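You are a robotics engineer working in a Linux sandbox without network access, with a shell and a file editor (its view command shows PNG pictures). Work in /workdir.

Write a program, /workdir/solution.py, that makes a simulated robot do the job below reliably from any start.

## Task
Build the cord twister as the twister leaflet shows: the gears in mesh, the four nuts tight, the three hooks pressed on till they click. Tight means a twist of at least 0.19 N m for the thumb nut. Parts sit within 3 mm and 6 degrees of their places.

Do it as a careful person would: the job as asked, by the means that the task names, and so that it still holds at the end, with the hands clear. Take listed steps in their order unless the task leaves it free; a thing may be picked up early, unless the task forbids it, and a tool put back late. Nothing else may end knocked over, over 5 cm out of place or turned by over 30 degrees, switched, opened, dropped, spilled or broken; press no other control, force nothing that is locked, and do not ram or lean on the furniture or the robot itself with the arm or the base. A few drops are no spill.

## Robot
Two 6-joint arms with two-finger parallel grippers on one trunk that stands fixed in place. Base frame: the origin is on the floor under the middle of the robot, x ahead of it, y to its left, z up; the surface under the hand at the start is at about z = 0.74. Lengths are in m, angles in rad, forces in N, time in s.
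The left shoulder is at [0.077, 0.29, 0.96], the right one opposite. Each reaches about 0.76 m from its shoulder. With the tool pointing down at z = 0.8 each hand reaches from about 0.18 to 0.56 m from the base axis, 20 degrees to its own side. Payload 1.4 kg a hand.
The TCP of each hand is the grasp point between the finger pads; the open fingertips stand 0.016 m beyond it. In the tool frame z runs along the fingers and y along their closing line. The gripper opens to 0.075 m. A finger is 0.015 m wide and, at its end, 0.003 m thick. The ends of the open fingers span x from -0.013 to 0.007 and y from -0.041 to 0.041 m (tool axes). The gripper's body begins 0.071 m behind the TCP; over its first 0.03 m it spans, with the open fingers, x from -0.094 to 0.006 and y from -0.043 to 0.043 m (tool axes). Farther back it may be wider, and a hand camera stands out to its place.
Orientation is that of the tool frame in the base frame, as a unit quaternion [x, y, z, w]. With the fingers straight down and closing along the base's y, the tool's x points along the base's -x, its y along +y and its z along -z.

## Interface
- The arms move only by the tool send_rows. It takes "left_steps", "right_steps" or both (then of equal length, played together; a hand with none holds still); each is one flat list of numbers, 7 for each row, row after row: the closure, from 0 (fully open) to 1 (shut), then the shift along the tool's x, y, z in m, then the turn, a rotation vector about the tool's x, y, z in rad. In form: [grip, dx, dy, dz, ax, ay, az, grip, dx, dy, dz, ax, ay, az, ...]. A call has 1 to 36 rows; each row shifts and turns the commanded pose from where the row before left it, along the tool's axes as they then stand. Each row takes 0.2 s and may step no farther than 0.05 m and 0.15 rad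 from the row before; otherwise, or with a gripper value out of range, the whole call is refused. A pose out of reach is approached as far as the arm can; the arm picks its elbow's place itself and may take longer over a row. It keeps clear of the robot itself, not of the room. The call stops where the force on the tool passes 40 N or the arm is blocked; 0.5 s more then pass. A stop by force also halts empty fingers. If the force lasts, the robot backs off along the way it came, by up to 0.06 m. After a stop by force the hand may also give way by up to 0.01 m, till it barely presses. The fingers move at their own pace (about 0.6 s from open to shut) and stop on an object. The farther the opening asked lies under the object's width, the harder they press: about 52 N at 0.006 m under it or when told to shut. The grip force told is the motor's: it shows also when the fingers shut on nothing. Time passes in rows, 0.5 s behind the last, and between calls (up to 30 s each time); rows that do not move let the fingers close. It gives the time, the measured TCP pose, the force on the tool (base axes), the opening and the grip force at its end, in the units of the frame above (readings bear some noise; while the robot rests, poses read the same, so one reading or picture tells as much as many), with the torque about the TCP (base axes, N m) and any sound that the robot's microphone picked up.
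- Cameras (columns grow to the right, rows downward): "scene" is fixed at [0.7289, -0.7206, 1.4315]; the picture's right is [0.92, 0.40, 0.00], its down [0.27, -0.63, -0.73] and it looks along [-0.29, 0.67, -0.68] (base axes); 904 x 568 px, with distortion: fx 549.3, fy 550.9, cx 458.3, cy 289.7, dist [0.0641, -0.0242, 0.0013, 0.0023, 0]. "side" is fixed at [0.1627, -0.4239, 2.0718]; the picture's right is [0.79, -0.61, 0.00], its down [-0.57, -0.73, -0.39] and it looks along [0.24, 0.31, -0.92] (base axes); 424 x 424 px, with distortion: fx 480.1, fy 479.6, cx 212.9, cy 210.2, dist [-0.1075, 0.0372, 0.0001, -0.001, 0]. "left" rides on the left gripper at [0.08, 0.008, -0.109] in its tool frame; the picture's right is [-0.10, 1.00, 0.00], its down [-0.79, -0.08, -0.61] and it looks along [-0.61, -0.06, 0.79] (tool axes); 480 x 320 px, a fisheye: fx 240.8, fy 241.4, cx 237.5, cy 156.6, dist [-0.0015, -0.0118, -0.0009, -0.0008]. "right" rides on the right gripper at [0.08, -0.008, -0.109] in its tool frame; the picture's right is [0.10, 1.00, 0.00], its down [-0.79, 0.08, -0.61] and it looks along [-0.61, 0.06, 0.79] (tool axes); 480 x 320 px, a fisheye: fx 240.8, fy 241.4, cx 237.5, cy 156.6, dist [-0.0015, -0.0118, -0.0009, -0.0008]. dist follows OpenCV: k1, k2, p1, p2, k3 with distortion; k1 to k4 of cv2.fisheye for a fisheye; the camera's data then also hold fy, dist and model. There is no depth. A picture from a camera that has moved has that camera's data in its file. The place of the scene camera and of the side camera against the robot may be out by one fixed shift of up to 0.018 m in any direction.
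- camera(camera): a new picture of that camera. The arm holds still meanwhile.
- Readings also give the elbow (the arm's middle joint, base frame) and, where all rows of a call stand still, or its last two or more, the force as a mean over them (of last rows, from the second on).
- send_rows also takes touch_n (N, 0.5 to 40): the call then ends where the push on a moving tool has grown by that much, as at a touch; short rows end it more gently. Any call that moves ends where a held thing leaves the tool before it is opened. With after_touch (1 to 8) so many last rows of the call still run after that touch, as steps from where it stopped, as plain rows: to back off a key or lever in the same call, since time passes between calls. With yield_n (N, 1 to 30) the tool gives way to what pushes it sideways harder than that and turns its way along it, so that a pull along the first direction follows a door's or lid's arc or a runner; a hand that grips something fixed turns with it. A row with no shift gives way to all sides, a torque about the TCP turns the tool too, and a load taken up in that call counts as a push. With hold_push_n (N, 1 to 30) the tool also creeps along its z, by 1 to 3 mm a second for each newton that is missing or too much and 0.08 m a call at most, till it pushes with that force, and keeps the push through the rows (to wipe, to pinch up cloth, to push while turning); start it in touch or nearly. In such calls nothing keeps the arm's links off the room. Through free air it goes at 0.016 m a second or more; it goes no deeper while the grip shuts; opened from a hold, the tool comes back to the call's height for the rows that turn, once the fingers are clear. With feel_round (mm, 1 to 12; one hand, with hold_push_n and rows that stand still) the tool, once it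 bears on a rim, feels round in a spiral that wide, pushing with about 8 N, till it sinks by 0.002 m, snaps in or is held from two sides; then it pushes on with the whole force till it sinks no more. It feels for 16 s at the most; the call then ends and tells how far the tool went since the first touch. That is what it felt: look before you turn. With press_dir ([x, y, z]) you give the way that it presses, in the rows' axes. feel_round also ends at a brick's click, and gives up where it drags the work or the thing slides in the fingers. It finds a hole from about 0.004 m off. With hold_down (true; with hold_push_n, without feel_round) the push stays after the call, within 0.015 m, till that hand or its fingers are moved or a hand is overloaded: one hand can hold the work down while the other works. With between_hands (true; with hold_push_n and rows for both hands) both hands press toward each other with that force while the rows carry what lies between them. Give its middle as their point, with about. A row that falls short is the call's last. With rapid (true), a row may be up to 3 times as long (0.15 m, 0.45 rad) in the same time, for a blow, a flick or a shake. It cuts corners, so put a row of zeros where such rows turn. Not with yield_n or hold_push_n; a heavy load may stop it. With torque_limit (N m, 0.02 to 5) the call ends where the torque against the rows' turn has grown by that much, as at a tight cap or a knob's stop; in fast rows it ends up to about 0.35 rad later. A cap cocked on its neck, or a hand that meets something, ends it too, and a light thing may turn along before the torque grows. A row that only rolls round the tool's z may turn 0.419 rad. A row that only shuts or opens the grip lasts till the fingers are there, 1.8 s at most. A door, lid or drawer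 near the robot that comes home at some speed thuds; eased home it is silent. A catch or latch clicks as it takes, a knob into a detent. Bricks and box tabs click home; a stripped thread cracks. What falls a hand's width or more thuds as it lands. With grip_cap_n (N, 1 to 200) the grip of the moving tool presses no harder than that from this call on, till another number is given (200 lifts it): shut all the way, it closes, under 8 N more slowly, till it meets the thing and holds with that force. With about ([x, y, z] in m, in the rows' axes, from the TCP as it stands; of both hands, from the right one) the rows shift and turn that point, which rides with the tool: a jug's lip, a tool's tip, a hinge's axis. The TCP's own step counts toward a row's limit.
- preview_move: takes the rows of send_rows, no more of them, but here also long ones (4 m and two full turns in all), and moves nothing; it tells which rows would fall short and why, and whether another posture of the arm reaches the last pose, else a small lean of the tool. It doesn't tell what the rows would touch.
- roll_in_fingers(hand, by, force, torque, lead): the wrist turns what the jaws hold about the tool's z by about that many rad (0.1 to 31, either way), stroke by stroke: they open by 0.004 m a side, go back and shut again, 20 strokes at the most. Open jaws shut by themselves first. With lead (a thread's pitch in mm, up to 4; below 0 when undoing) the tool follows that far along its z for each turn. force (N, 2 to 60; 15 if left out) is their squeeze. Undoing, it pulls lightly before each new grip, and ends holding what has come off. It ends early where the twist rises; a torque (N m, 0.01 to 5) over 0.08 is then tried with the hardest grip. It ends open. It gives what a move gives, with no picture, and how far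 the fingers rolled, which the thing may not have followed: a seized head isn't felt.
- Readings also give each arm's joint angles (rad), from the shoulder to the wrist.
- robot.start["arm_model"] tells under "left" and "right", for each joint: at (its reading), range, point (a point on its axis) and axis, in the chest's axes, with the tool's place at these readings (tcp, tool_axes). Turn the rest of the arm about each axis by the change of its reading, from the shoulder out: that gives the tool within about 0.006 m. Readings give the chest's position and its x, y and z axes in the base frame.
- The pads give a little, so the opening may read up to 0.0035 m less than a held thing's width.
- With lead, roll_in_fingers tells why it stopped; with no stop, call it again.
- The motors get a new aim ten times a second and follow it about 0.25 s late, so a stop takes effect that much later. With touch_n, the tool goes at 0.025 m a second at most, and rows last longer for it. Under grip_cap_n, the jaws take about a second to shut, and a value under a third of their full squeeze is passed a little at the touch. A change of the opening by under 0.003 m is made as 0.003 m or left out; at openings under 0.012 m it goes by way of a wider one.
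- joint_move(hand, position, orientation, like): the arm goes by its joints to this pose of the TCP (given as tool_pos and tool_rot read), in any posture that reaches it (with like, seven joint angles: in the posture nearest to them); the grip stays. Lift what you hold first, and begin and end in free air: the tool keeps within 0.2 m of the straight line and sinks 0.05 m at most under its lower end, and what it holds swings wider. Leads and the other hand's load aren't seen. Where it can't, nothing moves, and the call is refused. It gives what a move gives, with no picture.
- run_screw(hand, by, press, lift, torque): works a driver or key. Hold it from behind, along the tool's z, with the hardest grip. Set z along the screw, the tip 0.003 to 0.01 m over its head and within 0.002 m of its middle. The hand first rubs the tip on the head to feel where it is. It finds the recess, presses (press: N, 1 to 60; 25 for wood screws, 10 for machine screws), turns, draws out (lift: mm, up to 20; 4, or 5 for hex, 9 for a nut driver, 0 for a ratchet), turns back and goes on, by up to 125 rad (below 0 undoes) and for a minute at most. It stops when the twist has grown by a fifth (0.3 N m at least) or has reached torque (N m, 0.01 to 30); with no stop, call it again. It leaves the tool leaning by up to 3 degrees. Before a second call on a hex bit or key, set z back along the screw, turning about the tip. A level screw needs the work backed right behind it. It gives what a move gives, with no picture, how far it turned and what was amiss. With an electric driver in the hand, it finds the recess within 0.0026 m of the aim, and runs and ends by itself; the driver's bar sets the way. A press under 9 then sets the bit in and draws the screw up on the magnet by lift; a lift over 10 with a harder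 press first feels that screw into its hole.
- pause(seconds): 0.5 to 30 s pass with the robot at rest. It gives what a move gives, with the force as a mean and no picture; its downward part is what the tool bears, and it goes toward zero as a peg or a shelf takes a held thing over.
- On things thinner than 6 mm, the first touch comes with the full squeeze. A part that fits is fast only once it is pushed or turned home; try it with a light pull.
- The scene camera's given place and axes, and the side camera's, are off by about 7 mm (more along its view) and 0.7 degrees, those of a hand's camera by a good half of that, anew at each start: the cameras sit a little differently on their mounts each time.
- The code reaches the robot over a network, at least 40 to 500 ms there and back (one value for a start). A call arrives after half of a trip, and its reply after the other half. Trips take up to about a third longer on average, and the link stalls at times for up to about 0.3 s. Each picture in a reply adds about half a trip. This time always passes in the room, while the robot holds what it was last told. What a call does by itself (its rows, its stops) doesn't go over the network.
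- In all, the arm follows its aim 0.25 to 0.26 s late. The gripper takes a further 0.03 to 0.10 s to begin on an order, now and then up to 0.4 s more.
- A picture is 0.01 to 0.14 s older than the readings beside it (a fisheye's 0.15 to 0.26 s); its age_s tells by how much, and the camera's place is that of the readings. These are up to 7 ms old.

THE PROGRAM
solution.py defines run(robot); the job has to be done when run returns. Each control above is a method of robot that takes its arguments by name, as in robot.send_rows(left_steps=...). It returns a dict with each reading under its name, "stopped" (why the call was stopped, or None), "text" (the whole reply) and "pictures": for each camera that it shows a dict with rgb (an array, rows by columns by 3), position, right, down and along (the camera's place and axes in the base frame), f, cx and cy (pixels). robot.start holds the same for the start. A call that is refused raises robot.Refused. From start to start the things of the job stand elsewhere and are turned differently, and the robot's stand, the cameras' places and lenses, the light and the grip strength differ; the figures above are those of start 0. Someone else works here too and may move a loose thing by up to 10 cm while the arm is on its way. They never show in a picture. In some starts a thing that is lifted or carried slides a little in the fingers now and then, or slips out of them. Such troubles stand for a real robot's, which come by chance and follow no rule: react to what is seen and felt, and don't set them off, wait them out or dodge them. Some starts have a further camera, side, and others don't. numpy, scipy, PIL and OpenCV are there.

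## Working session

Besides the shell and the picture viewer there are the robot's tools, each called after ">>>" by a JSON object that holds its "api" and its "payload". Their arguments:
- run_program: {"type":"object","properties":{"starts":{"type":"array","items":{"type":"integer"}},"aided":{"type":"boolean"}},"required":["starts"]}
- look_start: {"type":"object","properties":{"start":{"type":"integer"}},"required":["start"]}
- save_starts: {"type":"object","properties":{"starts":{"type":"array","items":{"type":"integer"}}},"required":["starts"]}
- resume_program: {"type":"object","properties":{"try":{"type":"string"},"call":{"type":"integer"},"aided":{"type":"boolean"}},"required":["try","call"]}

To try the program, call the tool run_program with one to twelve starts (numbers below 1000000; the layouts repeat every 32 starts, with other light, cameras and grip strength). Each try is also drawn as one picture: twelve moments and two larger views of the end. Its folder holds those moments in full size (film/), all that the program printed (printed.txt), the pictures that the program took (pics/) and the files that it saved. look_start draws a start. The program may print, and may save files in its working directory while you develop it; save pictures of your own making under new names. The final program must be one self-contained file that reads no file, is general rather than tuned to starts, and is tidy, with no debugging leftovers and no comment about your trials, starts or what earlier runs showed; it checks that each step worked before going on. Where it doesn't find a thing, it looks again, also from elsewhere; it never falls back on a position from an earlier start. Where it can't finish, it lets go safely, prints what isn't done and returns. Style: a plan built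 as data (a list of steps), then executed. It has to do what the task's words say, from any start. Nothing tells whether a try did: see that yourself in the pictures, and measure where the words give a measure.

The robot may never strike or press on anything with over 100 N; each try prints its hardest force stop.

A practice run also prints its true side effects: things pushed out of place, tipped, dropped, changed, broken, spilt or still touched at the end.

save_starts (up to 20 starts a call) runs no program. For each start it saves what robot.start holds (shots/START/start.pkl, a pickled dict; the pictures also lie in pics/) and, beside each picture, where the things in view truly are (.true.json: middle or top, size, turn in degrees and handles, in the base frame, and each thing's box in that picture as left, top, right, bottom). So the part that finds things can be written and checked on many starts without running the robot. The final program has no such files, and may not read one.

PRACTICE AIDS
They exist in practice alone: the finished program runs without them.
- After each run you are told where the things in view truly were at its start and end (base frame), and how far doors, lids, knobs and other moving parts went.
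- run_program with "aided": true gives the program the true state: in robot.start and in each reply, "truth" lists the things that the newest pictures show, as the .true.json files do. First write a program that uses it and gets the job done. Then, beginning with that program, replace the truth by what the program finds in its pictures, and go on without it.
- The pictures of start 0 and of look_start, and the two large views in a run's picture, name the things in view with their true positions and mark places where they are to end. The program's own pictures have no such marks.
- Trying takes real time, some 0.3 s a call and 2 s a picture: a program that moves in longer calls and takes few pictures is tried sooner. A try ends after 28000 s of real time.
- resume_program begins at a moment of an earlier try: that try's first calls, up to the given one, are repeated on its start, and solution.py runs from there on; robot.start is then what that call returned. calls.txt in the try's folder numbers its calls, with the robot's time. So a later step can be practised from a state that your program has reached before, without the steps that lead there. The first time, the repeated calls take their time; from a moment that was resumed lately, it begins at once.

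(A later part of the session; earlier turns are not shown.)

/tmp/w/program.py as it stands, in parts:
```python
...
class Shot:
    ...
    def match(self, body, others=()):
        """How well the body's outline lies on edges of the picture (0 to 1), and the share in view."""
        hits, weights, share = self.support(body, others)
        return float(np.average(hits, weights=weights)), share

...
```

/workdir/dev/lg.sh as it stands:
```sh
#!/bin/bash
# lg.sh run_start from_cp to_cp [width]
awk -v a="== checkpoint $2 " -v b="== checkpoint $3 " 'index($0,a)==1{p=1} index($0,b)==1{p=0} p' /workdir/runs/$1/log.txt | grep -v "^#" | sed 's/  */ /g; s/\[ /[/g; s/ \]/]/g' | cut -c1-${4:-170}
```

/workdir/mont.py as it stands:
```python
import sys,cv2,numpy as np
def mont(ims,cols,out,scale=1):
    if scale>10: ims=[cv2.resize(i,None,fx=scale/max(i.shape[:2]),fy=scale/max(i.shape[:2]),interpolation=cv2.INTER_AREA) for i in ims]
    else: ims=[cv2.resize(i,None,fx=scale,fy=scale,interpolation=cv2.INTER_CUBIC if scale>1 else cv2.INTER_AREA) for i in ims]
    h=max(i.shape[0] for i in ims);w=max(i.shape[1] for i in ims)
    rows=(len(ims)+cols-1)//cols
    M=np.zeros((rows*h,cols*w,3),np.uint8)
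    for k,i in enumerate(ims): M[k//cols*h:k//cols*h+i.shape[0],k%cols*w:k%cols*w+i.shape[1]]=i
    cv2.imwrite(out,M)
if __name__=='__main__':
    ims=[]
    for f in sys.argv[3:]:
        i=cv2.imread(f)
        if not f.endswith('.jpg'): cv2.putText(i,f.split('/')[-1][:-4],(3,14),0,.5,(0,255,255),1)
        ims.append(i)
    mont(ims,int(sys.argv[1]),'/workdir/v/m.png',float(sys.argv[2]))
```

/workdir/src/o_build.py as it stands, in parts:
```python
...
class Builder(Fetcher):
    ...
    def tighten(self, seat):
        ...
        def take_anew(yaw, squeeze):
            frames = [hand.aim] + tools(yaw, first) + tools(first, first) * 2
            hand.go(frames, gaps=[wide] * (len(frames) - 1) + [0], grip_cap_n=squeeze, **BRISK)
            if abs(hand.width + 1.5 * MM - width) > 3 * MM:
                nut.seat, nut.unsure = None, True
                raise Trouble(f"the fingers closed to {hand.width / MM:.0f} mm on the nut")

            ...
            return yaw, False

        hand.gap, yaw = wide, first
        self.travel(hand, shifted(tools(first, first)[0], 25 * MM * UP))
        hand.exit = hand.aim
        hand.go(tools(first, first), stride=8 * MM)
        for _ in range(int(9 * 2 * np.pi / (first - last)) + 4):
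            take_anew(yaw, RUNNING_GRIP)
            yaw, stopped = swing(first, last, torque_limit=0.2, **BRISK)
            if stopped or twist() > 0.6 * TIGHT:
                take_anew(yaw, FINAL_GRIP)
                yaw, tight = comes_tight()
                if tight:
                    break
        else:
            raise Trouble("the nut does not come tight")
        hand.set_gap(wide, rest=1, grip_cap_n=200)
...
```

```bash
cd /workdir; f() { awk -v a="== checkpoint $2 " -v b="== checkpoint $3 " 'index($0,a)==1{p=1} index($0,b)==1{p=0} p' runs/$1/log.txt; }; cat > dev/tg.py <<'E'
import re,sys
L=open(f'/workdir/runs/{sys.argv[1]}/log.txt').read().split('\n')
on=False;out=[]
for l in L:
    if l.startswith('== checkpoint'):
        if on: print(' '.join(out))
        on='tighten' in l and (len(sys.argv)<3 or l.split()[2] in sys.argv[2:]);out=[l[14:45]+':']
    elif on:
        m=re.match(r"#(\d+) t=(\S+) send_rows (\w) (\d+) (\{.*\})? ?p=\[(.*)\] F=\[(.*)\] T=\[(.*)\] w=(\S+) g=(\S+) ?(.*)",l)
        if m:
            o=m[5] or '';T=m[8].split(', ')[2];w=m[9]
            if 'torque' in o:
                if 'stopped' in m[11]: out.append(f'[STOP r{m[11].split()[3]} {T} w{w}]')
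                elif abs(float(T))>.14: out.append(f'[{T}]')
                else: out.append('.')
            elif "45" in o: out.append(f'G{w}:')
            elif not o and m[4]=='3': out.append(f'{T[1:] if T[0]=="0" else T}/{w[1:]}')
            elif "30" in o and abs(float(w)-23.2)>1: out.append(f'g{w}')
        elif l.startswith(('!!!','  STROKES','  GAUGE')): out.append('\n   '+re.sub(' +',' ',l)[:110]+'\n   ')
E
python dev/tg.py 034_start32; python dev/tg.py 034_start45; python dev/tg.py 034_start39
```

```text
13 call 470 tighten nut 1 real : 
    STROKES left tilt 50 at [-6.9 0. 17.8] 25.0..-75.0 0.6s
    . . . . . . . . . . . . . . . . . . . . . . . . [STOP r4 -0.29 w22.6] G23.9: .1/3.7 .03/3.4 -0.04/2.9 .11/2.1 .16/2.1 .25/2.1 .33/2.1 [STOP r2 -0.11 w23.9] G23.4: .16/3.7 .18/3.9 .17/3.9 .11/3.7 .03/3.1 -0.07/2.6 .21/2.1 [STOP r2 -0.04 w23.7] G23.4: .18/3.7 .21/3.9 .2/3.9 .07/3.7 .01/3.1 -0.02/2.6 .23/2.1 [STOP r2 -0.05 w23.7] G23.4: .14/3.7 .19/3.9 .16/3.9 .16/3.7 .03/3.1 -0.08/2.6 .18/2.1 [STOP r2 0.0 w23.7] G23.4: .19/3.7 .17/3.9 .13/3.9 .12/3.7 .02/3.4 -0.02/2.9 .18/2.1 [STOP r2 -0.07 w23.7] G23.4: .16/3.4 .19/3.9 .19/3.9 .19/3.7 .03/3.4 -0.02/2.9 .13/2.4 [STOP r2 -0.06 w23.4] G23.1: .19/3.4 .18/3.9 .29/3.9 .07/3.7 .11/3.4 .0/2.9 .1/2.4 [STOP r2 -0.03 w23.4] G23.1: .2/3.4 .29/3.7 .21/3.9 .2/3.9 .05/3.4 -0.07/2.9 -0.01/2.4 [STOP r2 0.0 w23.4] G23.1: .22/3.4 .21/3.7 .22/3.9 .15/3.9 .1/3.4 .04/3.1 .0/2.6 [STOP r2 -0.01 w23.4] G22.9: .23/3.4 .27/3.7 .18/3.9 .15/3.9 .1/3.7 -0.01/3.1 -0.08/2.6 [STOP r2 0.01 w23.1] G22.9: .27/3.1 .29/3.7 .22/3.9 .22/3.9 .05/3.7 .08/3.4 -0.09/2.6 [STOP r2 -0.02 w23.4] G22.6: .31/3.1 .26/3.4 .19/3.7 .19/3.9 .18/3.7 .05/3.4 -0.02/2.9 
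   !!! tighten nut 1: the nut does not come tight
    
    STROKES left tilt 50 at [-6.9 0. 17.8] 25.0..-75.0 0.7s
    [STOP r2 0.08 w22.9] G22.4: .29/2.9 .23/3.4 .29/3.7 .28/3.9 
    GAUGE ov97 thumb nut True h 0.5 sc 0.65/ 0.59 TRUE [ 3. -4. -0.] tilt 0 yaw -131.0
   
15 call 685 tighten nut 2 real : 
    STROKES right tilt 35 at [-5.2 0. 19.4] 75.0..-30.0 0.3s
    . . . . . . . . . . . . . . . . . . . . . [STOP r4 -0.18 w22.4] G23.4: .07/3.4 .2/3.4 .15/3.4 .25/3.7 .0/2.9 .05/1.3 .02/9.8 [STOP r4 -0.11 w22.6] G23.9: .1/3.9 .13/3.7 -0.03/3.1 -0.04/2.4 .38/2.1 .47/2.6 
    GAUGE ov104 thumb nut True h 0.7 sc 0.62/ 0.58 TRUE [ 3. -4. -0.] tilt 0 yaw -105.0
   
17 call 782 tighten nut 3 real : 
    STROKES left tilt 15 at [-2.3 0. 18.7] 30.0..-90.0 0.7s
    . . . . . . . . . . . . . . . . . . [STOP r3 -0.09 w22.6] G23.9: .15/3.9 .23/3.9 .17/3.9 .14/3.7 .01/3.4 -0.09/2.6 .07/2.1 [STOP r2 -0.05 w23.7] G23.4: .26/3.4 .33/3.4 .31/3.7 
    GAUGE ov111 thumb nut True h 0.9 sc 0.62/ 0.47 TRUE [ 3. -4. -0.] tilt 0 yaw -79.0
   
19 call 871 tighten nut 4 real : 
    STROKES right tilt 0 at [-0. 0. 19.] 90.0..-30.0 0.7s
    . . . . . . . . . . . . . . . . . . [STOP r6 -0.03 w23.7] G22.9: .07/2.9 .05/2.9 .16/2.6 .43/2.9 .42/3.4 
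    GAUGE ov118 thumb nut True h 1.1 sc 0.53/ 0.48 TRUE [ 3. -3. -1.] tilt 0 yaw -33.0
   
13 call 535 tighten nut 1 real : 
    STROKES left tilt 30 at [-4.5 0. 19.8] 45.0..-70.0 0.4s
    . . . . . . . . . . . . . . . . . . . [STOP r4 -0.08 w23.9] G23.3: -0.02/2.9 .1/2.4 .16/2.2 .17/2.2 .26/2.2 .35/2.2 .43/2.4 
    GAUGE ov103 thumb nut True h -0.8 sc 0.74/ 0.40 TRUE [ 7. -5. 0.] tilt 0 yaw -7.0
   
15 call 621 tighten nut 2 real : 
    STROKES left tilt 40 at [-5.8 0. 18.9] 25.0..-75.0 0.4s
    . . . . . . . . . . . . . . . . . . . . . . [STOP r7 -0.03 w6.5] G22.5: .07/2.5 .1/2.5 .1/2.5 .09/2.5 .12/2.5 .11/2.5 .09/2.5 [STOP r3 0.05 w23.7] G22.7: .28/2.9 .36/3.3 .35/3.7 
    GAUGE ov110 thumb nut True h -0.3 sc 0.60/ 0.38 TRUE [ 7. -5. 0.] tilt 0 yaw -39.0
   
17 call 714 tighten nut 3 real : 
    STROKES left tilt 0 at [-0. 0. 19.] 40.0..-80.0 0.8s
    . . . . . . . . . . . . . . . . . . [STOP r4 -0.32 w22.6] G23.7: .1/3.8 .15/3.8 .08/3.8 .19/3.8 .12/3.5 .05/3.0 -0.03/2.2 [STOP r2 -0.03 w23.7] G23.1: .34/3.3 .37/3.7 .32/3.8 
    GAUGE ov117 thumb nut True h -1.2 sc 0.63/ 0.45 TRUE [ 7. -4. 0.] tilt 0 yaw 71.0
   
19 call 802 tighten nut 4 real : 
    STROKES left tilt 5 at [-0.8 0. 19. ] 30.0..-90.0 0.6s
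    . . . . . . . . . . . . . . g21.1 . g19.2 
   !!! tighten nut 4: the fingers closed to 19 mm on the nut
    
    GAUGE ov126 thumb nut True h 0.4 sc 0.64/ 0.53 TRUE [ 7. -4. 1.] tilt 0 yaw -18.0
    
    STROKES left tilt 5 at [-0.8 0. 19. ] 30.0..-90.0 0.6s
    . . . g19.8 
   !!! tighten nut 4: the fingers closed to 20 mm on the nut
    
    GAUGE ov129 thumb nut True h -1.2 sc 0.66/ 0.53 TRUE [ 7. -4. 1.] tilt 0 yaw -13.0
    
    STROKES left tilt 5 at [-0.8 0. 19. ] 30.0..-90.0 0.6s
    . [STOP r4 0.0 w0.0] G22.4: .06/2.2 .12/2.1 .08/2.1 .08/2.1 .1/2.1 .09/2.1 .1/2.1 [STOP r3 -0.01 w23.0] G22.4: .09/2.2 .11/2.1 .1/2.1 .1/2.1 .12/2.1 .14/2.1 .17/2.1 [STOP r3 -0.08 w23.7] G22.2: .15/2.2 .13/2.2 .18/2.2 .15/2.2 .15/2.2 .16/2.2 .22/2.2 [STOP r2 -0.12 w23.8] G23.7: .37/3.7 .33/3.8 .16/3.7 .09/3.5 -0.06/2.6 .1/2.1 .27/2.1 [STOP r4 0.01 w0.0] G23.7: .14/3.7 .15/3.7 .18/3.7 .27/3.7 .16/3.7 .18/3.7 .22/3.7 [STOP r3 0.06 w22.4] G23.7: .09/3.4 .02/2.7 .04/2.1 .23/2.1 .17/2.1 .2/2.1 .33/2.1 [STOP r2 -0.08 w23.9] G23.7: .36/3.7 .27/3.9 .21/3.7 .02/3.4 -0.02/2.6 .14/2.1 .26/2.1 [STOP r2 -0.12 w23.8] G23.7: .36/3.7 .32/3.8 .24/3.8 .15/3.7 .02/2.7 .06/2.2 .29/2.1 [STOP r2 -0.12 w23.8] G23.7: .43/3.7 .38/3.8 .27/3.8 .02/3.3 .02/2.6 .04/2.2 .24/2.1 [STOP r4 -0.04 w0.0] G23.7: .36/3.8 .22/3.8 .23/3.7 .07/3.4 -0.01/2.7 .12/2.1 .51/2.2 [STOP r2 -0.14 w23.9] G23.7: .36/3.8 .32/3.8 .12/3.7 .11/3.4 -0.01/2.6 .11/2.1 .33/2.1 [STOP r2 -0.17 w24.1] G23.8: .11/3.8 .32/3.8 .26/3.8 .16/3.7 -0.01/2.7 .08/2.4 .27/2.1 [STOP r2 -0.13 w23.9] G23.7: .41/3.7 .35/3.8 .27/3.8 -0.02/3.1 .04/2.5 .12/2.2 .26/2.1 [STOP r2 -0.09 w23.8] G23.7: .38/3.7 .22/3.8 .3/3.8 .12/3.7 .01/2.7 .04/2.2 .31/2.1 [STOP r2 -0.1 w23.8] G23.7: .41/3.7 .33/3.8 .26/3.8 .18/3.7 -0.03/2.7 .04/2.2 .25/2.1 [STOP r2 -0.07 w23.8] G23.7: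 .35/3.7 .32/3.8 .12/3.8 .09/3.5 -0.06/2.7 .12/2.2 .28/2.1 [STOP r2 -0.07 w23.8] G23.7: .34/3.7 .33/3.8 .21/3.8 .06/3.4 -0.05/2.6 .13/2.1 .32/2.1 [STOP r2 -0.09 w23.8] G23.7: .36/3.7 .35/3.8 .16/3.8 .1/3.5 -0.03/2.7 .05/2.2 .26/2.1 [STOP r2 -0.09 w23.8] G23.7: .37/3.7 .33/3.8 .2/3.8 .11/3.4 -0.1/2.6 .08/2.1 .31/2.1 [STOP r2 -0.18 w23.8] G23.7: .36/3.7 .37/3.8 .22/3.8 .2/3.7 .01/2.7 .11/2.2 .36/2.1 [STOP r2 -0.01 w23.8] G23.7: .45/3.7 .32/3.8 .22/3.8 .11/3.5 .0/2.7 .08/2.2 .31/2.1 [STOP r2 -0.08 w19.8] G23.7: .34/3.8 .32/3.8 .24/3.7 .18/3.4 .02/2.7 .14/2.4 .46/2.2 [STOP r2 -0.12 w24.1] G23.7: .18/3.7 .36/3.8 .29/3.8 
    GAUGE ov130 thumb nut True h -0.9 sc 0.64/ 0.35 TRUE [ 6. -3. 0.] tilt 0 yaw 66.0
   
13 call 872 tighten nut 1 real : 
    STROKES left tilt 15 at [-2.3 0. 18.7] 45.0..-75.0 0.5s
    . . . . . . . . . . . . . . . . . . [STOP r6 -0.04 w22.6] G24.2: .04/4.2 .04/4.2 .04/3.8 .05/3.8 .09/3.8 .08/3.8 .06/3.8 [STOP r3 -0.17 w22.6] G23.0: .06/2.6 .07/2.6 .04/2.2 .07/2.2 .06/2.2 .05/2.2 .06/2.2 [STOP r3 0.04 w23.0] G23.0: -0.03/2.6 .07/2.6 .08/2.6 .16/2.6 .11/2.2 .09/2.2 .12/2.2 [STOP r3 -0.11 w23.8] G23.0: .05/3.0 .08/3.0 .11/3.0 .13/3.0 .1/3.0 .14/3.0 .12/3.0 [STOP r3 -0.14 w23.8] G23.8: .12/3.8 .1/3.8 .15/3.8 .13/3.8 .13/3.8 .13/3.8 .16/3.8 [STOP r3 -0.07 w22.6] G23.0: -0.01/2.6 .09/2.2 .13/2.2 .33/2.2 .56/2.6 
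    GAUGE ov175 thumb nut True h -0.4 sc 0.75/ 0.42 TRUE [-0. 3. 0.] tilt 0 yaw 142.0
   
15 call 998 tighten nut 2 real : 
    STROKES left tilt 30 at [-4.5 0. 19.8] 30.0..-85.0 0.4s
    . . . . . . . . . . . . . . . . . . . [STOP r2 -0.25 w22.2] G22.2: .12/2.2 .37/2.2 .25/2.2 .35/2.2 .45/2.2 
    GAUGE ov182 thumb nut True h 0.2 sc 0.66/ 0.42 TRUE [-0. 3. 0.] tilt 0 yaw 123.0
   
17 call 1100 tighten nut 3 real: 
    STROKES left tilt 0 at [-0. 0. 19.] 40.0..-80.0 1.0s
    . . . . . . . . . . . . . . . . . . [STOP r9 -0.04 w24.2] G23.4: .0/3.0 -0.05/2.6 .26/2.2 .5/2.6 .5/3.0 
    GAUGE ov195 thumb nut True h 0.5 sc 0.58/ 0.55 TRUE [-0. 3. -0.] tilt 0 yaw -85.0
   
19 call 1220 tighten nut 4 real: 
    STROKES left tilt 0 at [-0. 0. 19.] 25.0..-95.0 1.0s
    . . . . . . . . . . . . . . . . g20.3 
   !!! tighten nut 4: the fingers closed to 20 mm on the nut
    
    GAUGE ov217 thumb nut True h 0.5 sc 0.72/ 0.71 TRUE [2. 2. 1.] tilt 0 yaw -112.0
    
    STROKES left tilt 0 at [-0. 0. 19.] 25.0..-95.0 0.9s
    . . [STOP r3 -0.12 w18.3] G22.6: .03/2.2 .08/2.2 .08/2.2 .06/2.2 .08/2.2 .08/2.2 .09/2.2 [STOP r3 -0.11 w23.8] G22.2: .13/2.2 .26/2.2 .13/2.6 .1/2.6 .46/2.6 .13/2.6 .17/2.6 [STOP r3 -0.05 w23.8] G23.4: .09/3.4 .14/3.4 .16/3.4 .11/3.4 .15/3.4 .13/3.4 .11/3.4 [STOP r3 -0.03 w22.2] G23.8: .14/3.8 .13/3.8 .11/3.8 .18/3.8 .14/3.8 .2/3.8 .2/3.8 [STOP r3 -0.1 w22.2] G23.8: .12/3.4 .07/3.0 .07/2.2 .16/2.2 .16/2.2 .11/2.2 .13/2.2 [STOP r2 -0.03 w23.0] G22.6: .33/2.6 .24/2.6 .24/2.6 .56/2.6 .62/3.4 
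    GAUGE ov218 thumb nut True h 1.7 sc 0.50/ 0.45 TRUE [ 2. 2. -1.] tilt 0 yaw 173.0
   
```

```bash
cd /workdir; awk '/^== checkpoint 19 /{p=1} /^== checkpoint 20 /{p=0} p' runs/034_start45/log.txt | sed 's/  */ /g; s/send_rows //; s/'"'"'//g; s/rapid: True//; s/grip_cap_n/cap/; s/torque_limit/tl/' | cut -c1-150 | awk 'NR<=10 || (NR>26 && NR<75)'
```

```text
== checkpoint 19 call 802 tighten nut 4 real 1698 cpu 87 MB 410
 STROKES left tilt 5 at [-0.8 0. 19. ] 30.0..-90.0 0.6s
#803 t=1378.4 r 16 p=[ 287.1 -434.7 981.3] F=[0.6, -1.2, 1.2] T=[0.02, -0.02, 0.0] w=35.7 g=0.1 
#804 t=1382.0 l 15 p=[482.2 49.3 870.4] F=[1.6, -1.3, 0.3] T=[-0.01, 0.02, -0.01] w=38.7 g=0.1 
#805 t=1383.4 l 4 p=[481.3 49.9 842.8] F=[1.6, 0.0, -0.2] T=[-0.03, 0.0, 0.01] w=38.7 g=0.0 
#806 t=1385.3 l 4 {cap: 30, } p=[482.2 50.3 843.1] F=[-3.4, 1.9, -0.7] T=[-0.16, -0.19, 0.04] w=23.8 g=31.0 
#807 t=1388.3 l 12 {tl: 0.2, } p=[478.2 52.1 842.2] F=[2.3, -1.6, 1.8] T=[-0.02, 0.01, 0.0] w=23.7 g=30.5 
#808 t=1392.5 l 13 {cap: 30, } p=[481.3 50.1 841.2] F=[-4.2, 2.3, -0.8] T=[-0.13, -0.2, -0.01] w=22.6 g=31.2 
#809 t=1395.5 l 12 {tl: 0.2, } p=[478.3 52.7 840.8] F=[1.7, -1.6, 1.2] T=[0.05, 0.13, 0.02] w=22.6 g=30.7 
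#810 t=1399.4 l 13 {cap: 30, } p=[482.2 51. 841. ] F=[0.8, -0.2, 0.1] T=[-0.01, -0.02, 0.02] w=23.8 g=30.0 
#827 t=1459.4 l 12 {tl: 0.2, } p=[477.3 52.1 836.9] F=[-1.8, 0.4, 0.6] T=[-0.08, -0.24, -0.01] w=22.7 g=29.9 
#828 t=1463.6 l 13 {cap: 30, } p=[483.5 50.6 837.9] F=[-0.9, 0.5, 0.3] T=[0.05, 0.0, 0.02] w=23.9 g=30.1 
#829 t=1467.0 l 12 {tl: 0.2, } p=[478.5 49.6 837.6] F=[0.3, -1.0, 0.5] T=[-0.01, -0.24, 0.05] w=23.8 g=29.8 
#830 t=1470.9 l 13 {cap: 30, } p=[486.2 51.6 837.8] F=[-2.3, 2.8, -0.2] T=[0.03, -0.1, -0.03] w=23.1 g=30.3 
#831 t=1475.1 l 12 {tl: 0.2, } p=[478.3 45.1 837.5] F=[1.3, -3.6, 3.0] T=[0.01, -0.06, 0.05] w=22.4 g=25.9 
#832 t=1479.4 l 13 {cap: 30, } p=[487. 52.6 837.5] F=[3.7, -1.3, 3.4] T=[0.26, 0.15, -0.01] w=22.7 g=30.3 
#833 t=1483.2 l 12 {tl: 0.2, } p=[479.1 45.6 837.1] F=[0.7, -2.0, 3.5] T=[-0.04, -0.05, 0.04] w=22.4 g=28.6 
#834 t=1487.4 l 13 {cap: 30, } p=[488. 52.7 837.5] F=[-0.5, 3.4, 1.5] T=[-0.04, 0.03, 0.01] w=21.1 g=25.9 
#835 t=1490.8 l 12 {tl: 0.2, } p=[478.2 40.1 837.5] F=[1.8, -4.7, 2.9] T=[0.11, 0.1, 0.06] w=16.8 g=30.4 
#836 t=1495.0 l 13 {cap: 30, } p=[489.7 53.8 837.7] F=[5.0, 2.0, 5.2] T=[0.0, 0.05, -0.04] w=19.2 g=27.1 
!!! tighten nut 4: the fingers closed to 19 mm on the nut
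#837 t=1495.9 l 1 {cap: 200} p=[487.3 51.4 837.5] F=[-1.8, 1.7, -0.2] T=[0.01, -0.03, 0.01] w=33.1 g=0.1 
#838 t=1503.7 l 36 p=[478.7 51.8 858.3] F=[2.1, -2.0, -0.1] T=[-0.02, 0.04, 0.01] w=33.1 g=0.0 
#839 t=1506.1 l 9 p=[477.5 51.8 865.3] F=[-0.7, 1.5, -0.6] T=[0.01, 0.0, 0.01] w=33.1 g=0.2 
#840 t=1507.9 l 6 p=[511.2 30.9 870.5] F=[1.3, -2.0, -0.3] T=[0.02, -0.01, 0.0] w=33.1 g=0.1 
#841 t=1508.7 joint_mov l 0 {hand: left, position: [0.511, 0.031, 0.87], like: [0.572, 0.812, 0.0, 1.14, 0.808, 1.484, -0.855], orientation: [0.649, 0
#842 t=1510.0 l 4 p=[514.8 31.2 875.2] F=[-1.9, 0.7, -0.7] T=[0.03, 0.01, 0.01] w=33.1 g=0.0 
#843 camera left
#844 t=1512.2 l 7 p=[467.7 -5.1 863. ] F=[0.2, -0.4, 0.1] T=[0.01, -0.01, 0.0] w=33.1 g=0.0 
#845 camera left
 IDENT ov[124, 125] thumb nut at [475. 62. 827.] asked [475. 61. 825.] sc 0.75 tilt 4.0 head -64.0 2.9s TRUE [ 7. -5. -1.] tilt 0 yaw -18.0
#846 t=1516.9 l 4 p=[461.3 -3. 868.4] F=[0.7, -2.0, -0.1] T=[-0.03, 0.0, -0.03] w=33.1 g=0.0 
#847 camera left
 SIGHT [-0.2 -2.8 1.5]mm [-0.1 0. -0.4]deg [0.4 0.1 0.4]
 GAUGE ov126 thumb nut True h 0.4 sc 0.64/ 0.53 TRUE [ 7. -4. 1.] tilt 0 yaw -18.0
 STROKES left tilt 5 at [-0.8 0. 19. ] 30.0..-90.0 0.6s
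#848 t=1521.6 l 16 p=[483. 49.4 862. ] F=[0.9, -1.1, 0.3] T=[0.01, -0.02, 0.01] w=39.3 g=0.0 
#849 t=1523.1 l 4 p=[483.9 50.3 838.5] F=[-2.8, 1.8, -0.4] T=[0.0, 0.02, 0.02] w=39.3 g=0.0 
#850 t=1525.1 l 4 {cap: 30, } p=[482.5 50.6 838. ] F=[-0.1, 0.3, 0.6] T=[-0.05, -0.08, -0.01] w=23.9 g=30.8 
#851 t=1528.0 l 12 {tl: 0.2, } p=[478.3 51.2 836.9] F=[1.2, -2.2, 2.0] T=[0.07, 0.08, 0.03] w=23.9 g=30.3 
#852 t=1532.0 l 13 {cap: 30, } p=[484.7 51. 837.8] F=[-1.3, 1.5, 1.4] T=[-0.11, -0.04, 0.0] w=23.1 g=30.3 
#853 t=1537.0 l 12 {tl: 0.2, } p=[478.2 47.4 837.2] F=[3.7, -2.4, 4.5] T=[-0.04, 0.27, 0.0] w=22.2 g=30.9 
#854 t=1541.2 l 13 {cap: 30, } p=[486.6 52.8 837.3] F=[-3.1, 1.9, 1.0] T=[-0.01, -0.09, 0.04] w=22.7 g=31.0 
#855 t=1544.6 l 12 {tl: 0.2, } p=[478.6 46.5 837. ] F=[-1.6, 0.4, 0.7] T=[0.02, 0.12, 0.0] w=22.6 g=30.0 
#856 t=1548.8 l 13 {cap: 30, } p=[489.9 53.8 838.2] F=[6.0, -0.1, 2.7] T=[0.05, 0.01, 0.01] w=19.8 g=25.4 
!!! tighten nut 4: the fingers closed to 20 mm on the nut
#857 t=1549.8 l 1 {cap: 200} p=[484.4 51.3 838.4] F=[-0.7, -0.5, 0.7] T=[0.02, -0.03, 0.0] w=33.5 g=0.0 
#858 t=1557.7 l 36 p=[479.8 52.4 861. ] F=[3.9, -2.2, -0.2] T=[0.04, 0.0, -0.01] w=33.5 g=0.1 
#859 t=1560.1 l 9 p=[479.3 52.6 865.6] F=[1.5, -1.1, 1.2] T=[0.04, 0.03, 0.01] w=33.5 g=0.2 
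#860 t=1562.0 l 6 p=[513.3 31.5 875.3] F=[0.7, 0.2, 0.4] T=[0.02, -0.03, -0.01] w=33.5 g=0.1 
#861 camera left
#862 t=1564.1 l 7 p=[467.1 -4.3 862.8] F=[2.3, -2.2, 0.3] T=[-0.02, 0.01, -0.03] w=33.5 g=0.0 
#863 camera left
 IDENT ov[127, 128] thumb nut at [474. 64. 826.] asked [475. 61. 825.] sc 0.72 tilt 5.0 head -16.0 3.0s TRUE [ 8. -7. -0.] tilt 0 yaw -13.0
#864 t=1569.0 l 4 p=[460.5 -0.6 868.2] F=[1.3, -1.6, 0.1] T=[0.0, 0.02, -0.02] w=33.5 g=0.0 
#865 camera left
 SIGHT [-0.1 -2.4 1.7]mm [-0.1 0. -0.4]deg [0.4 0.1 0.4]
 GAUGE ov129 thumb nut True h -1.2 sc 0.66/ 0.53 TRUE [ 7. -4. 1.] tilt 0 yaw -13.0
```

```bash
cd /workdir; dev/lg.sh 034_start39 3 4 135 | awk 'NR<=34'; echo ...; dev/lg.sh 034_start39 3 4 135 | tail -22
```

```text
== checkpoint 3 call 295 set the drive gear in real 673 cpu 180 MB 548
 PLAN drive gear at [584. 220. 771.] spots 0 0.6s -> left cost 1.0 w 7 tilt 16>70 final True to [491. 111. 756.]
 track84 DRIVE_GEAR sc 0.66 sh 1.00 moved [-1.7 -0.6 1.2]mm [-1.2 4.3 -3.9]deg sd [0.4 0.9 1.4] at [576.6 246.9 752.]
 track85 DRIVE_GEAR sc 0.68 sh 1.00 moved [-0.4 1.2 0.2]mm [-0.2 0. -0.]deg sd [0.4 0.8 1.] at [576.2 248.1 752.2]
 track86 DRIVE_GEAR sc 0.66 sh 1.00 moved [0.2 1.2 -0.2]mm [-0.1 -0. -0.]deg sd [0.3 0.6 0.8] at [576.4 249.3 752.]
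 INSPECT ov87 sc 0.62 sh 0.97 moved [-0.1 0.2 0.2]mm [-1.1 -1.8 -0.9]deg at [62.5 0.2 31.5] tilt 51.6 TRUE [-2. 1. -4.] tilt 54 yaw 174
 INSPECT ov88 sc 0.60 sh 0.97 moved [0.6 0.1 -0.1]mm [-0.1 0.1 0.2]deg at [63.1 0.3 31.4] tilt 0.8 TRUE [2. -0. -1.] tilt 3 yaw -158.0
 SIGHT [1.9 0.3 0.7]mm [-0.3 -0.2 0.1]deg [0.3 0.2 0.2]
 LINED [-0.5 0.2 44.]mm [0.3 0.3 0.1]deg
 TAP drive gear blocked free [3.9 -1.2 -0.8] [-0.4 -1. -0.] end [3.9 -1.2 -0.8] tilt 70
 EASE F [1.1 -1. 8.9] axis [-1. 0.6] z [496.4 110.7 791.3]
 ENTER True [7.3 -1.5 -5.3]mm [-0.8 -1.8 0.3]deg F [-0.2 0.5 0.5]
 SLID False [7.9 -2.6 22.5]mm [-1.5 -3.5 0.2]deg rest 0.0
 INSPECT ov89 sc 0.65 sh 0.97 moved [-0. 0.1 -0.1]mm [-0. -0. 0.3]deg at [63.1 0.4 31.3] tilt 0.5 TRUE [2. 1. -2.] tilt 2 yaw -157.0
 SIGHT [1.6 -1.1 1.3]mm [-0.3 -0.3 0.]deg [0.3 0.3 0.2]
 LINED [0. -0.1 45.]mm [0.2 -0.2 0.3]deg
 TAP drive gear blocked free [0.2 0.6 -0.1] [0.3 0. 0.3] end [5.5 -1.4 -1.3] tilt 70
 EASE F [3. -1.1 6.3] axis [1.1 -0.6] z [486.7 112.8 779.8]
 ENTER True [-5.9 3.6 -11.8]mm [1.1 1.4 0.6]deg F [1.2 -0.3 0.4]
 JIGGLE 1.0
 SLID False [8.1 -3.4 20.3]mm [-1.3 -4.2 0.6]deg rest 0.0
 INSPECT ov90 sc 0.61 sh 0.95 moved [-7.7 -0. 14.3]mm [-0.6 -11.5 0.]deg at [55.3 0.4 45.6] tilt 12.0 TRUE [-0. 1. -2.] tilt 12 yaw -15
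 SIGHT [2.5 1. 1.4]mm [-0.4 -0.3 0.1]deg [0.3 0.3 0.2]
 INSPECT ov91 sc 0.59 sh 0.95 moved [-0.3 -0. 0.8]mm [-0.1 0.1 0.]deg at [55. 0.4 46.4] tilt 1.1 TRUE [-1. 1. -1.] tilt 2 yaw -151.0
 SIGHT [2.1 0.8 0.8]mm [-0.4 -0.3 0.1]deg [0.3 0.2 0.2]
 LINED [0.8 -0.2 45.9]mm [-0.2 -0.5 0.2]deg
 TAP drive gear blocked free [6.1 -1.7 -0.5] [-0.7 -1.8 0.3] end [6.1 -1.7 -0.5] tilt 59
 EASE F [0. 0.5 7.2] axis [1.8 -0.6] z [485.4 116. 777.2]
 ENTER True [-9.6 5.6 -13.2]mm [1.1 2.1 0.3]deg F [-0.2 0.6 -0.7]
 SLID False [4.6 -0.5 19.1]mm [-0.1 -0.9 0.2]deg rest 0.0
 INSPECT ov92 sc 0.31 sh 0.90 moved [-11.3 -0. 13.1]mm [-0.7 -13.7 -0.7]deg at [43.7 0.4 59.4] tilt 14.8 TRUE [1. 2. -1.] tilt 22 yaw -
 SIGHT [1.7 -0.3 0.9]mm [-0.4 -0.3 0.]deg [0.3 0.2 0.2]
 INSPECT ov93 sc 0.30 sh 0.90 moved [-0.6 -0. 0.9]mm [-0.4 -0.3 -0.4]deg at [43. 0.4 60.3] tilt 1.7 TRUE [-0. 3. -0.] tilt 9 yaw -149.0
 SIGHT [1.1 -0.8 -0.1]mm [-0.3 -0.1 -0.1]deg [0.3 0.2 0.2]
...
 LINED [-0.7 0.3 45.3]mm [0. -0. 0.1]deg
 TAP drive gear IN free [-0.4 -0.2 1.5] [0.2 0.1 0.1] end [6.1 -4. -7.1] tilt 44
 ENTER True [6.1 -4. -5.6]mm [-0.4 -1.2 -0.1]deg F [0.7 0.7 2.1]
 SLID False [9.6 -2.6 21.2]mm [-1.2 -2.8 0.]deg rest 0.0
!!! set the drive gear in: the drive gear does not go into its place
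 INSPECT ov102 sc 0.32 sh 0.90 moved [-0.1 -0. 0.1]mm [-0. -0.1 0.]deg at [41.9 0.3 61.6] tilt 0.4 TRUE [-0. 4. -1.] tilt 8 yaw -150.0
 EASE F [0.5 -1. 6.3] axis [28.1 -23.5] z [296.9 149. 752.2]
 IDENT ov[103, 104] drive gear at [325. 126. 768.] asked [314. 135. 778.] sc 0.62 tilt 53.0 head -38.0 6.2s TRUE [-1. 6. 3.] tilt 54 ya
 PLAN drive gear at [325. 126. 771.] spots 0 1.4s -> left cost 0.4 w 7 tilt -9>45 final True to [491. 111. 756.]
 track105 DRIVE_GEAR sc 0.51 sh 1.00 moved [-3.4 4.2 -2.3]mm [0.3 -0.6 -0.4]deg sd [0.4 0.4 1.5] at [299.7 147.5 748.5]
 track106 DRIVE_GEAR sc 0.53 sh 1.00 moved [0.3 0. -0.]mm [-0.1 -0.1 0.]deg sd [0.3 0.3 1.] at [300. 147.6 748.4]
 track107 DRIVE_GEAR sc 0.46 sh 0.99 moved [-0.4 -0.6 -0.]mm [0.4 -0.3 -0.1]deg sd [0.3 0.3 0.8] at [299.6 147. 748.4]
 INSPECT ov108 sc 0.49 sh 0.96 moved [2.6 -0.2 0.7]mm [1. -0.9 0.9]deg at [49. -0.2 56.] tilt 52.4 TRUE [2. 3. 1.] tilt 54 yaw -148.0
 INSPECT ov109 sc 0.55 sh 0.96 moved [0.2 -0.1 -0.3]mm [0.3 0.3 0.2]deg at [49.2 -0.3 55.7] tilt 0.6 TRUE [-4. 2. 0.] tilt 2 yaw -128.0
 SIGHT [1.7 1.1 0.1]mm [-0.4 -0.2 0.1]deg [0.3 0.1 0.2]
 LINED [-1.1 0.1 45.4]mm [0.2 0.5 0.1]deg
 TAP drive gear IN free [-0.6 -0.3 -0.5] [0.1 0.5 0.2] end [0.8 0.5 -7.1] tilt 45
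 ENTER True [0.8 0.5 -5.6]mm [-0. -0.2 0.2]deg F [0.4 0.3 0.9]
 EASE F [-4.8 0.5 8.8] axis [-0.4 0.5] z [493.8 111.7 756.1]
 SLID True [1.2 0. 0.7]mm [-0.3 -0.4 0.3]deg rest 0.0
 SIGHT [1.7 1.3 0.1]mm [-0.3 -0.2 0.1]deg [0.3 0.1 0.2]
 GAUGE ov110 drive gear True h 0.7 sc 0.66/ 0.45 TRUE [-1. 4. -0.] tilt 0 yaw -127.0
```

```bash
cd /workdir; awk '/^== checkpoint 3 /{p=1} /^== checkpoint 4 /{p=0} p' runs/034_start39/log.txt | sed 's/  */ /g; s/send_rows //; s/'"'"'//g; s/rapid: True//; s/grip_cap_n/cap/; s/torque_limit/tl/; s/ g=.*//' | cut -c1-130 | awk '/LINED/{n++} n==1||n==2' | head -60; python mont.py 5 300 runs/034_start39/ov/0{87,88,89,90,92}.jpg
```

```text
 LINED [-0.5 0.2 44. ]mm [0.3 0.3 0.1]deg
#313 t=683.7 l 3 p=[490.2 113.3 864.3] F=[-0.9, 0.2, 1.0] T=[0.06, 0.03, 0.05] w=6.6
#314 t=684.9 l 3 p=[490.4 113. 862.2] F=[-1.4, 0.7, 0.5] T=[0.03, 0.0, 0.0] w=6.6
#315 t=686.2 l 3 p=[491.1 112.8 859.1] F=[-0.2, 0.3, 0.2] T=[0.01, 0.0, 0.01] w=6.6
#316 t=687.5 l 3 p=[491.4 113.3 857.9] F=[-0.5, -1.3, 0.3] T=[0.04, 0.01, -0.01] w=6.6
#317 t=688.7 l 3 p=[492.7 112.5 857.2] F=[-0.3, 0.4, 1.7] T=[0.04, 0.01, 0.04] w=6.6
#318 t=689.9 l 3 p=[493.2 112.6 856.9] F=[0.7, -0.9, 0.8] T=[0.0, 0.01, 0.01] w=6.6
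 TAP drive gear blocked free [ 3.9 -1.2 -0.8] [-0.4 -1. -0. ] end [ 3.9 -1.2 -0.8] tilt 70
#319 t=691.4 l 4 p=[492.8 112.1 856. ] F=[-1.0, -0.7, 4.5] T=[-0.01, 0.02, 0.01] w=6.6
#320 t=692.8 l 4 p=[491.4 110.5 854.9] F=[2.9, -0.9, 6.2] T=[-0.05, -0.09, 0.03] w=6.6
#321 t=694.3 l 4 p=[491.1 114.3 852.8] F=[1.1, -1.0, 8.9] T=[-0.14, -0.12, -0.02] w=6.6
 EASE F [ 1.1 -1. 8.9] axis [-1. 0.6] z [496.4 110.7 791.3]
#322 t=696.5 l 8 p=[493.1 114.3 857.4] F=[0.5, -1.0, 1.3] T=[0.0, 0.0, 0.02] w=6.6
#323 t=697.8 l 3 p=[493.8 113. 857.2] F=[-0.8, 0.0, 1.4] T=[0.0, 0.05, 0.0] w=6.6
#324 t=699.0 l 3 p=[494.9 112.9 856.6] F=[0.3, -0.4, 2.3] T=[0.01, 0.05, -0.03] w=6.6
#325 t=700.3 l 3 p=[495.1 112.1 853.8] F=[1.0, -1.3, 0.1] T=[-0.05, -0.08, 0.02] w=6.6
#326 t=701.5 l 3 p=[495.5 112.8 850.6] F=[-0.2, 0.5, 0.5] T=[-0.05, -0.04, 0.02] w=6.6
 ENTER True [ 7.3 -1.5 -5.3]mm [-0.8 -1.8 0.3]deg F [-0.2 0.5 0.5]
#327 t=702.9 l 4 p=[495.4 111.8 844.5] F=[0.7, 0.0, 2.5] T=[0.0, 0.01, 0.03] w=6.6
#328 t=704.4 l 4 p=[498.1 110.8 843.7] F=[-0.8, 0.2, 3.6] T=[0.06, 0.05, 0.0] w=6.6
 SLID False [ 7.9 -2.6 22.5]mm [-1.5 -3.5 0.2]deg rest 0.0
#329 t=706.6 l 8 p=[490. 113.5 866.6] F=[0.5, 0.6, -0.2] T=[0.01, -0.03, -0.02] w=6.6
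#330 camera left
 INSPECT ov89 sc 0.65 sh 0.97 moved [-0. 0.1 -0.1]mm [-0. -0. 0.3]deg at [63.1 0.4 31.3] tilt 0.5 TRUE [ 2. 1. -2.] tilt 2 yaw -15
 SIGHT [ 1.6 -1.1 1.3]mm [-0.3 -0.3 0. ]deg [0.3 0.3 0.2]
#331 t=708.3 l 3 p=[490.6 111.9 868.6] F=[-0.2, 0.7, -1.5] T=[0.0, -0.01, -0.02] w=6.6
 LINED [ 0. -0.1 45. ]mm [ 0.2 -0.2 0.3]deg
#332 t=709.5 l 3 p=[490.5 112.1 866.3] F=[-0.4, 0.0, 0.1] T=[-0.01, 0.03, -0.01] w=6.6
#333 t=710.7 l 3 p=[490.3 111.8 863.7] F=[-0.7, 0.6, 0.0] T=[0.02, -0.03, -0.01] w=6.6
#334 t=712.0 l 3 p=[491. 112.1 861.4] F=[0.0, 0.6, -0.2] T=[0.02, 0.0, 0.0] w=6.6
#335 t=713.3 l 3 p=[490.8 112.1 858.9] F=[0.1, -0.2, 0.6] T=[-0.04, 0.01, 0.03] w=6.6
#336 t=714.5 l 3 p=[491.4 111.5 857.6] F=[0.1, 0.8, 0.7] T=[-0.01, 0.0, 0.05] w=6.6
#337 t=715.8 l 3 p=[493. 111.1 857.2] F=[-0.5, 0.7, 1.4] T=[0.01, 0.05, 0.03] w=6.6
#338 t=717.0 l 3 p=[494.1 110.9 856.8] F=[0.0, -0.3, 1.6] T=[0.01, 0.04, 0.03] w=6.6
 TAP drive gear blocked free [ 0.2 0.6 -0.1] [0.3 0. 0.3] end [ 5.5 -1.4 -1.3] tilt 70
#339 t=718.4 l 4 p=[494. 110.6 855.4] F=[1.3, -1.5, 2.0] T=[-0.09, -0.16, -0.02] w=6.6
#340 t=720.1 l 5 p=[491.3 110.4 853.9] F=[3.6, -2.1, 4.7] T=[-0.12, -0.25, -0.03] w=6.6
#341 t=721.5 l 4 p=[484.4 114.6 842.4] F=[3.0, -1.1, 6.3] T=[-0.12, -0.22, -0.01] w=6.6
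 EASE F [ 3. -1.1 6.3] axis [ 1.1 -0.6] z [486.7 112.8 779.8]
#342 t=723.6 l 7 p=[486.1 114.3 845.6] F=[1.2, -0.3, 0.4] T=[-0.02, -0.02, 0.05] w=6.6
 ENTER True [ -5.9 3.6 -11.8]mm [1.1 1.4 0.6]deg F [ 1.2 -0.3 0.4]
#343 t=725.0 l 4 p=[488.9 113.6 844.1] F=[-1.2, 1.6, 2.3] T=[-0.02, -0.04, -0.02] w=6.6
#344 t=726.5 l 4 p=[492.5 111.5 842.9] F=[-0.7, -0.2, 2.8] T=[-0.04, -0.01, -0.01] w=6.6
 JIGGLE 1.0
#345 t=730.3 l 16 p=[492.9 112.1 843.4] F=[0.6, -0.9, 1.2] T=[-0.03, -0.08, 0.0] w=6.6
#346 t=731.8 l 4 p=[495.4 111.2 841.8] F=[0.2, -0.2, 5.5] T=[-0.03, -0.03, -0.01] w=6.6
#347 t=733.2 l 4 p=[497.7 108.9 840.7] F=[-1.1, -0.2, 5.7] T=[-0.03, -0.05, 0.02] w=6.6
 SLID False [ 8.1 -3.4 20.3]mm [-1.3 -4.2 0.6]deg rest 0.0
#348 t=735.8 l 10 p=[490.5 111.7 868.8] F=[0.7, -0.2, -0.8] T=[-0.01, -0.01, 0.0] w=6.6
#349 camera left
 INSPECT ov90 sc 0.61 sh 0.95 moved [-7.7 -0. 14.3]mm [ -0.6 -11.5 0. ]deg at [55.3 0.4 45.6] tilt 12.0 TRUE [-0. 1. -2.] tilt 12 
 SIGHT [2.5 1. 1.4]mm [-0.4 -0.3 0.1]deg [0.3 0.3 0.2]
#350 t=738.1 l 4 p=[488.4 114.9 869.5] F=[0.9, 0.6, -1.2] T=[-0.02, -0.01, 0.03] w=6.6
#351 t=739.3 l 3 p=[488.9 116. 870.9] F=[0.3, 0.1, -0.6] T=[0.01, 0.02, 0.01] w=6.6
#352 camera left
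 INSPECT ov91 sc 0.59 sh 0.95 moved [-0.3 -0. 0.8]mm [-0.1 0.1 0. ]deg at [55. 0.4 46.4] tilt 1.1 TRUE [-1. 1. -1.] tilt 2 yaw -15
 SIGHT [2.1 0.8 0.8]mm [-0.4 -0.3 0.1]deg [0.3 0.2 0.2]
```

View /workdir/v/m.png

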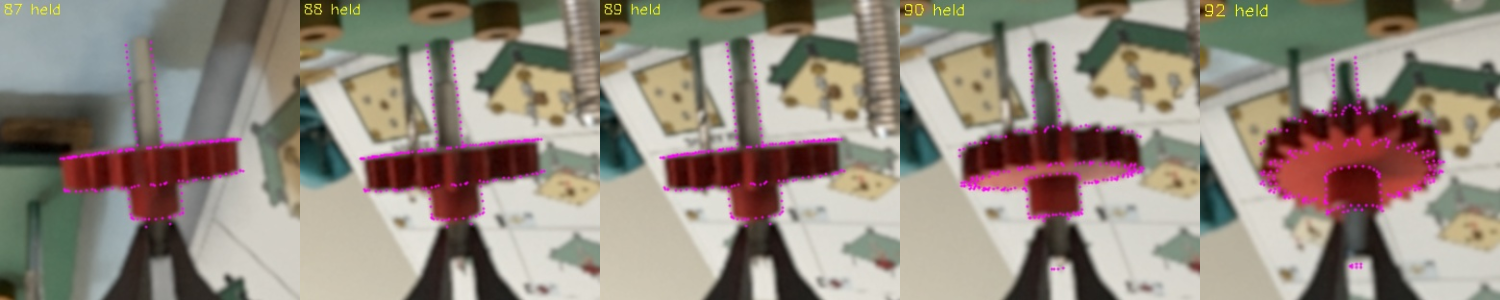

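```bash
cd /workdir; cat > dev/taps.py <<'E'
import re,sys,glob,collections
for d in sorted(glob.glob('/workdir/runs/%s_*'%sys.argv[1])):
    L=open(d+'/log.txt').read().split('\n');out=[];cur=None
    for l in L:
        if l.startswith('== checkpoint'): cur=None
        m=re.match(r'  TAP (.*?) (IN|blocked) .*tilt (-?\d+)',l)
        if m:
            if cur is None or abs(cur[1]-int(m[3]))>4: cur=[m[1].split()[-1][:3] if 'drive' not in m[1] else 'DRV',int(m[3]),''];out.append(cur)
            cur[2]+='i' if m[2]=='IN' else 'b'
        elif cur is not None:
            if l.startswith('  ENTER False'): cur[2]+='x'
            elif l.startswith('  SLID'): cur[2]+='+' if 'True' in l else '-'
            elif l.startswith('  CLICK'): cur[2]+='+' if 'True' in l else 'J'
    print(d.split('/')[-1],' '.join(f'{k}{t}:{s}' if s!='i+' else f'{k[0]}{t}' for k,t,s in out))
E
python dev/taps.py 034; python dev/taps.py 032
```

```text
034_start32 D36 gea40:bxi+ g24 g25 spa40:b+ s25 s13 s4 c25 n41 n31 nut20:b+ n15 h82 h-40 hoo79:b+
034_start39 DRV70:b-b- DRV59:b- DRV44:b-i-i-i-b-i-b-i-i-i+ g15 g5 g9 spa14:bxb+ spa26:b+ s0 s15 c34 n36 n26 n45 n16 h81
034_start42 D30 g35 g20 g25 s50 s35 s31 s15 c36 n36 n41 n31 n15 hoo-48:bJbxbxbJbJbxbxbJ hoo37:b+ hoo77:bxbxb+ h-35
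034_start44 DRV21:b+ g20 g4 g15 s36 s24 s19 s4 c25 nut41:b-b-b-b+ n25 nut1:b+ nut15:b-bxbxbxb-b+ hoo66:b+ hoo-40:b+ hoo-40:bJbxbJbxiJbxbxbxiJbxbxiJ hoo20:b+
034_start45 D20 g25 g10 g15 s20 s30 s20 s25 cov45:bxbxbxi+ n25 nut47:b+ n0 n26 hoo82:b+ hoo83:b+ h21
034_start46 D20 g30 g15 g19 s31 s40 s35 s14 cov35:bxi+ nut32:bx nut38:bxb-bxb-bxb-i+ nut41:bxi+ nut36:b+ n42 hoo-46:b+ hoo-47:b+ hoo-41:b+
034_start48 
034_start49 D30 g36 gea20:bxi+ g30 s51 spa47:b-i-i+ s31 s14 cov30:bxbxbxi+ nut36:bxbxbxbxbxi+ nut38:bxi+ nut9:b+ n15 hoo61:bxbxbxbxbxbxbxbxbxbxb+ h80 h77
034_start58 D36 gea45:b+ g30 g36 s45 s55 s20 s39 cov61:bxbxbxbxbxbxbxbxbxbxbxbx
032_start10 D29 g34 g19 g25 s50 s36 s31 s15 c35 nut35:bbbbbbi+ nut41:bbbbbbbbbbbi+ n31 n16 hoo81:i hoo-40:i
032_start13 D20 g20 g10 g15 s19 s30 s21 s27 cov44:bbbbbbbbbbbbbbbbbbbbbbbbbb c-15 n26 nut47:bbi+ n1 n26
032_start16 D10 g9 g0 g-1 spa11:bbi+ s25 s-1 s0 c30 nut0:bbbbbbbbbbbbbbbbbbbbbbbbbb nut41:bbbbbbbbbbi+ nut15:bbi+ n0 n31 hoo75:bbbbbbbbbbbbbb
032_start2 D10 g19 gea5:bi+ gea9:bbbi+ s21 s26 s52 s32 cov40:bbbbbbbbbbbi+ nut26:bbbi+ n31 n46 n31 hoo71:bbbbbbbbibbbbbbbbi hoo81:i hoo11:i hoo75:bbbbi
032_start5 D10 g9 g0 g4 s6 s15 spa15:bbbi+ s5 c25 n0
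032_start7 DRV71:bbbbbbbbbbbbbbbbbbbbbbbbbb D45 gea15:bbbbbi+ g5 g5 s25 s25 s0 s15 c34 n36 n26 nut36:bi+ n15
032_start8 D20 g25 gea10:bbbbbi+ gea15:bbbbbbbbbbi+ s26 s35 s67 s26 cov44:bbbbbbbbbbbbbbbbbbbbbbbbbb cov20:bbbbbbbbbbbbbbbbbbbbbi+ n-35 nut35:i+i+i+i+
032_start9 
```

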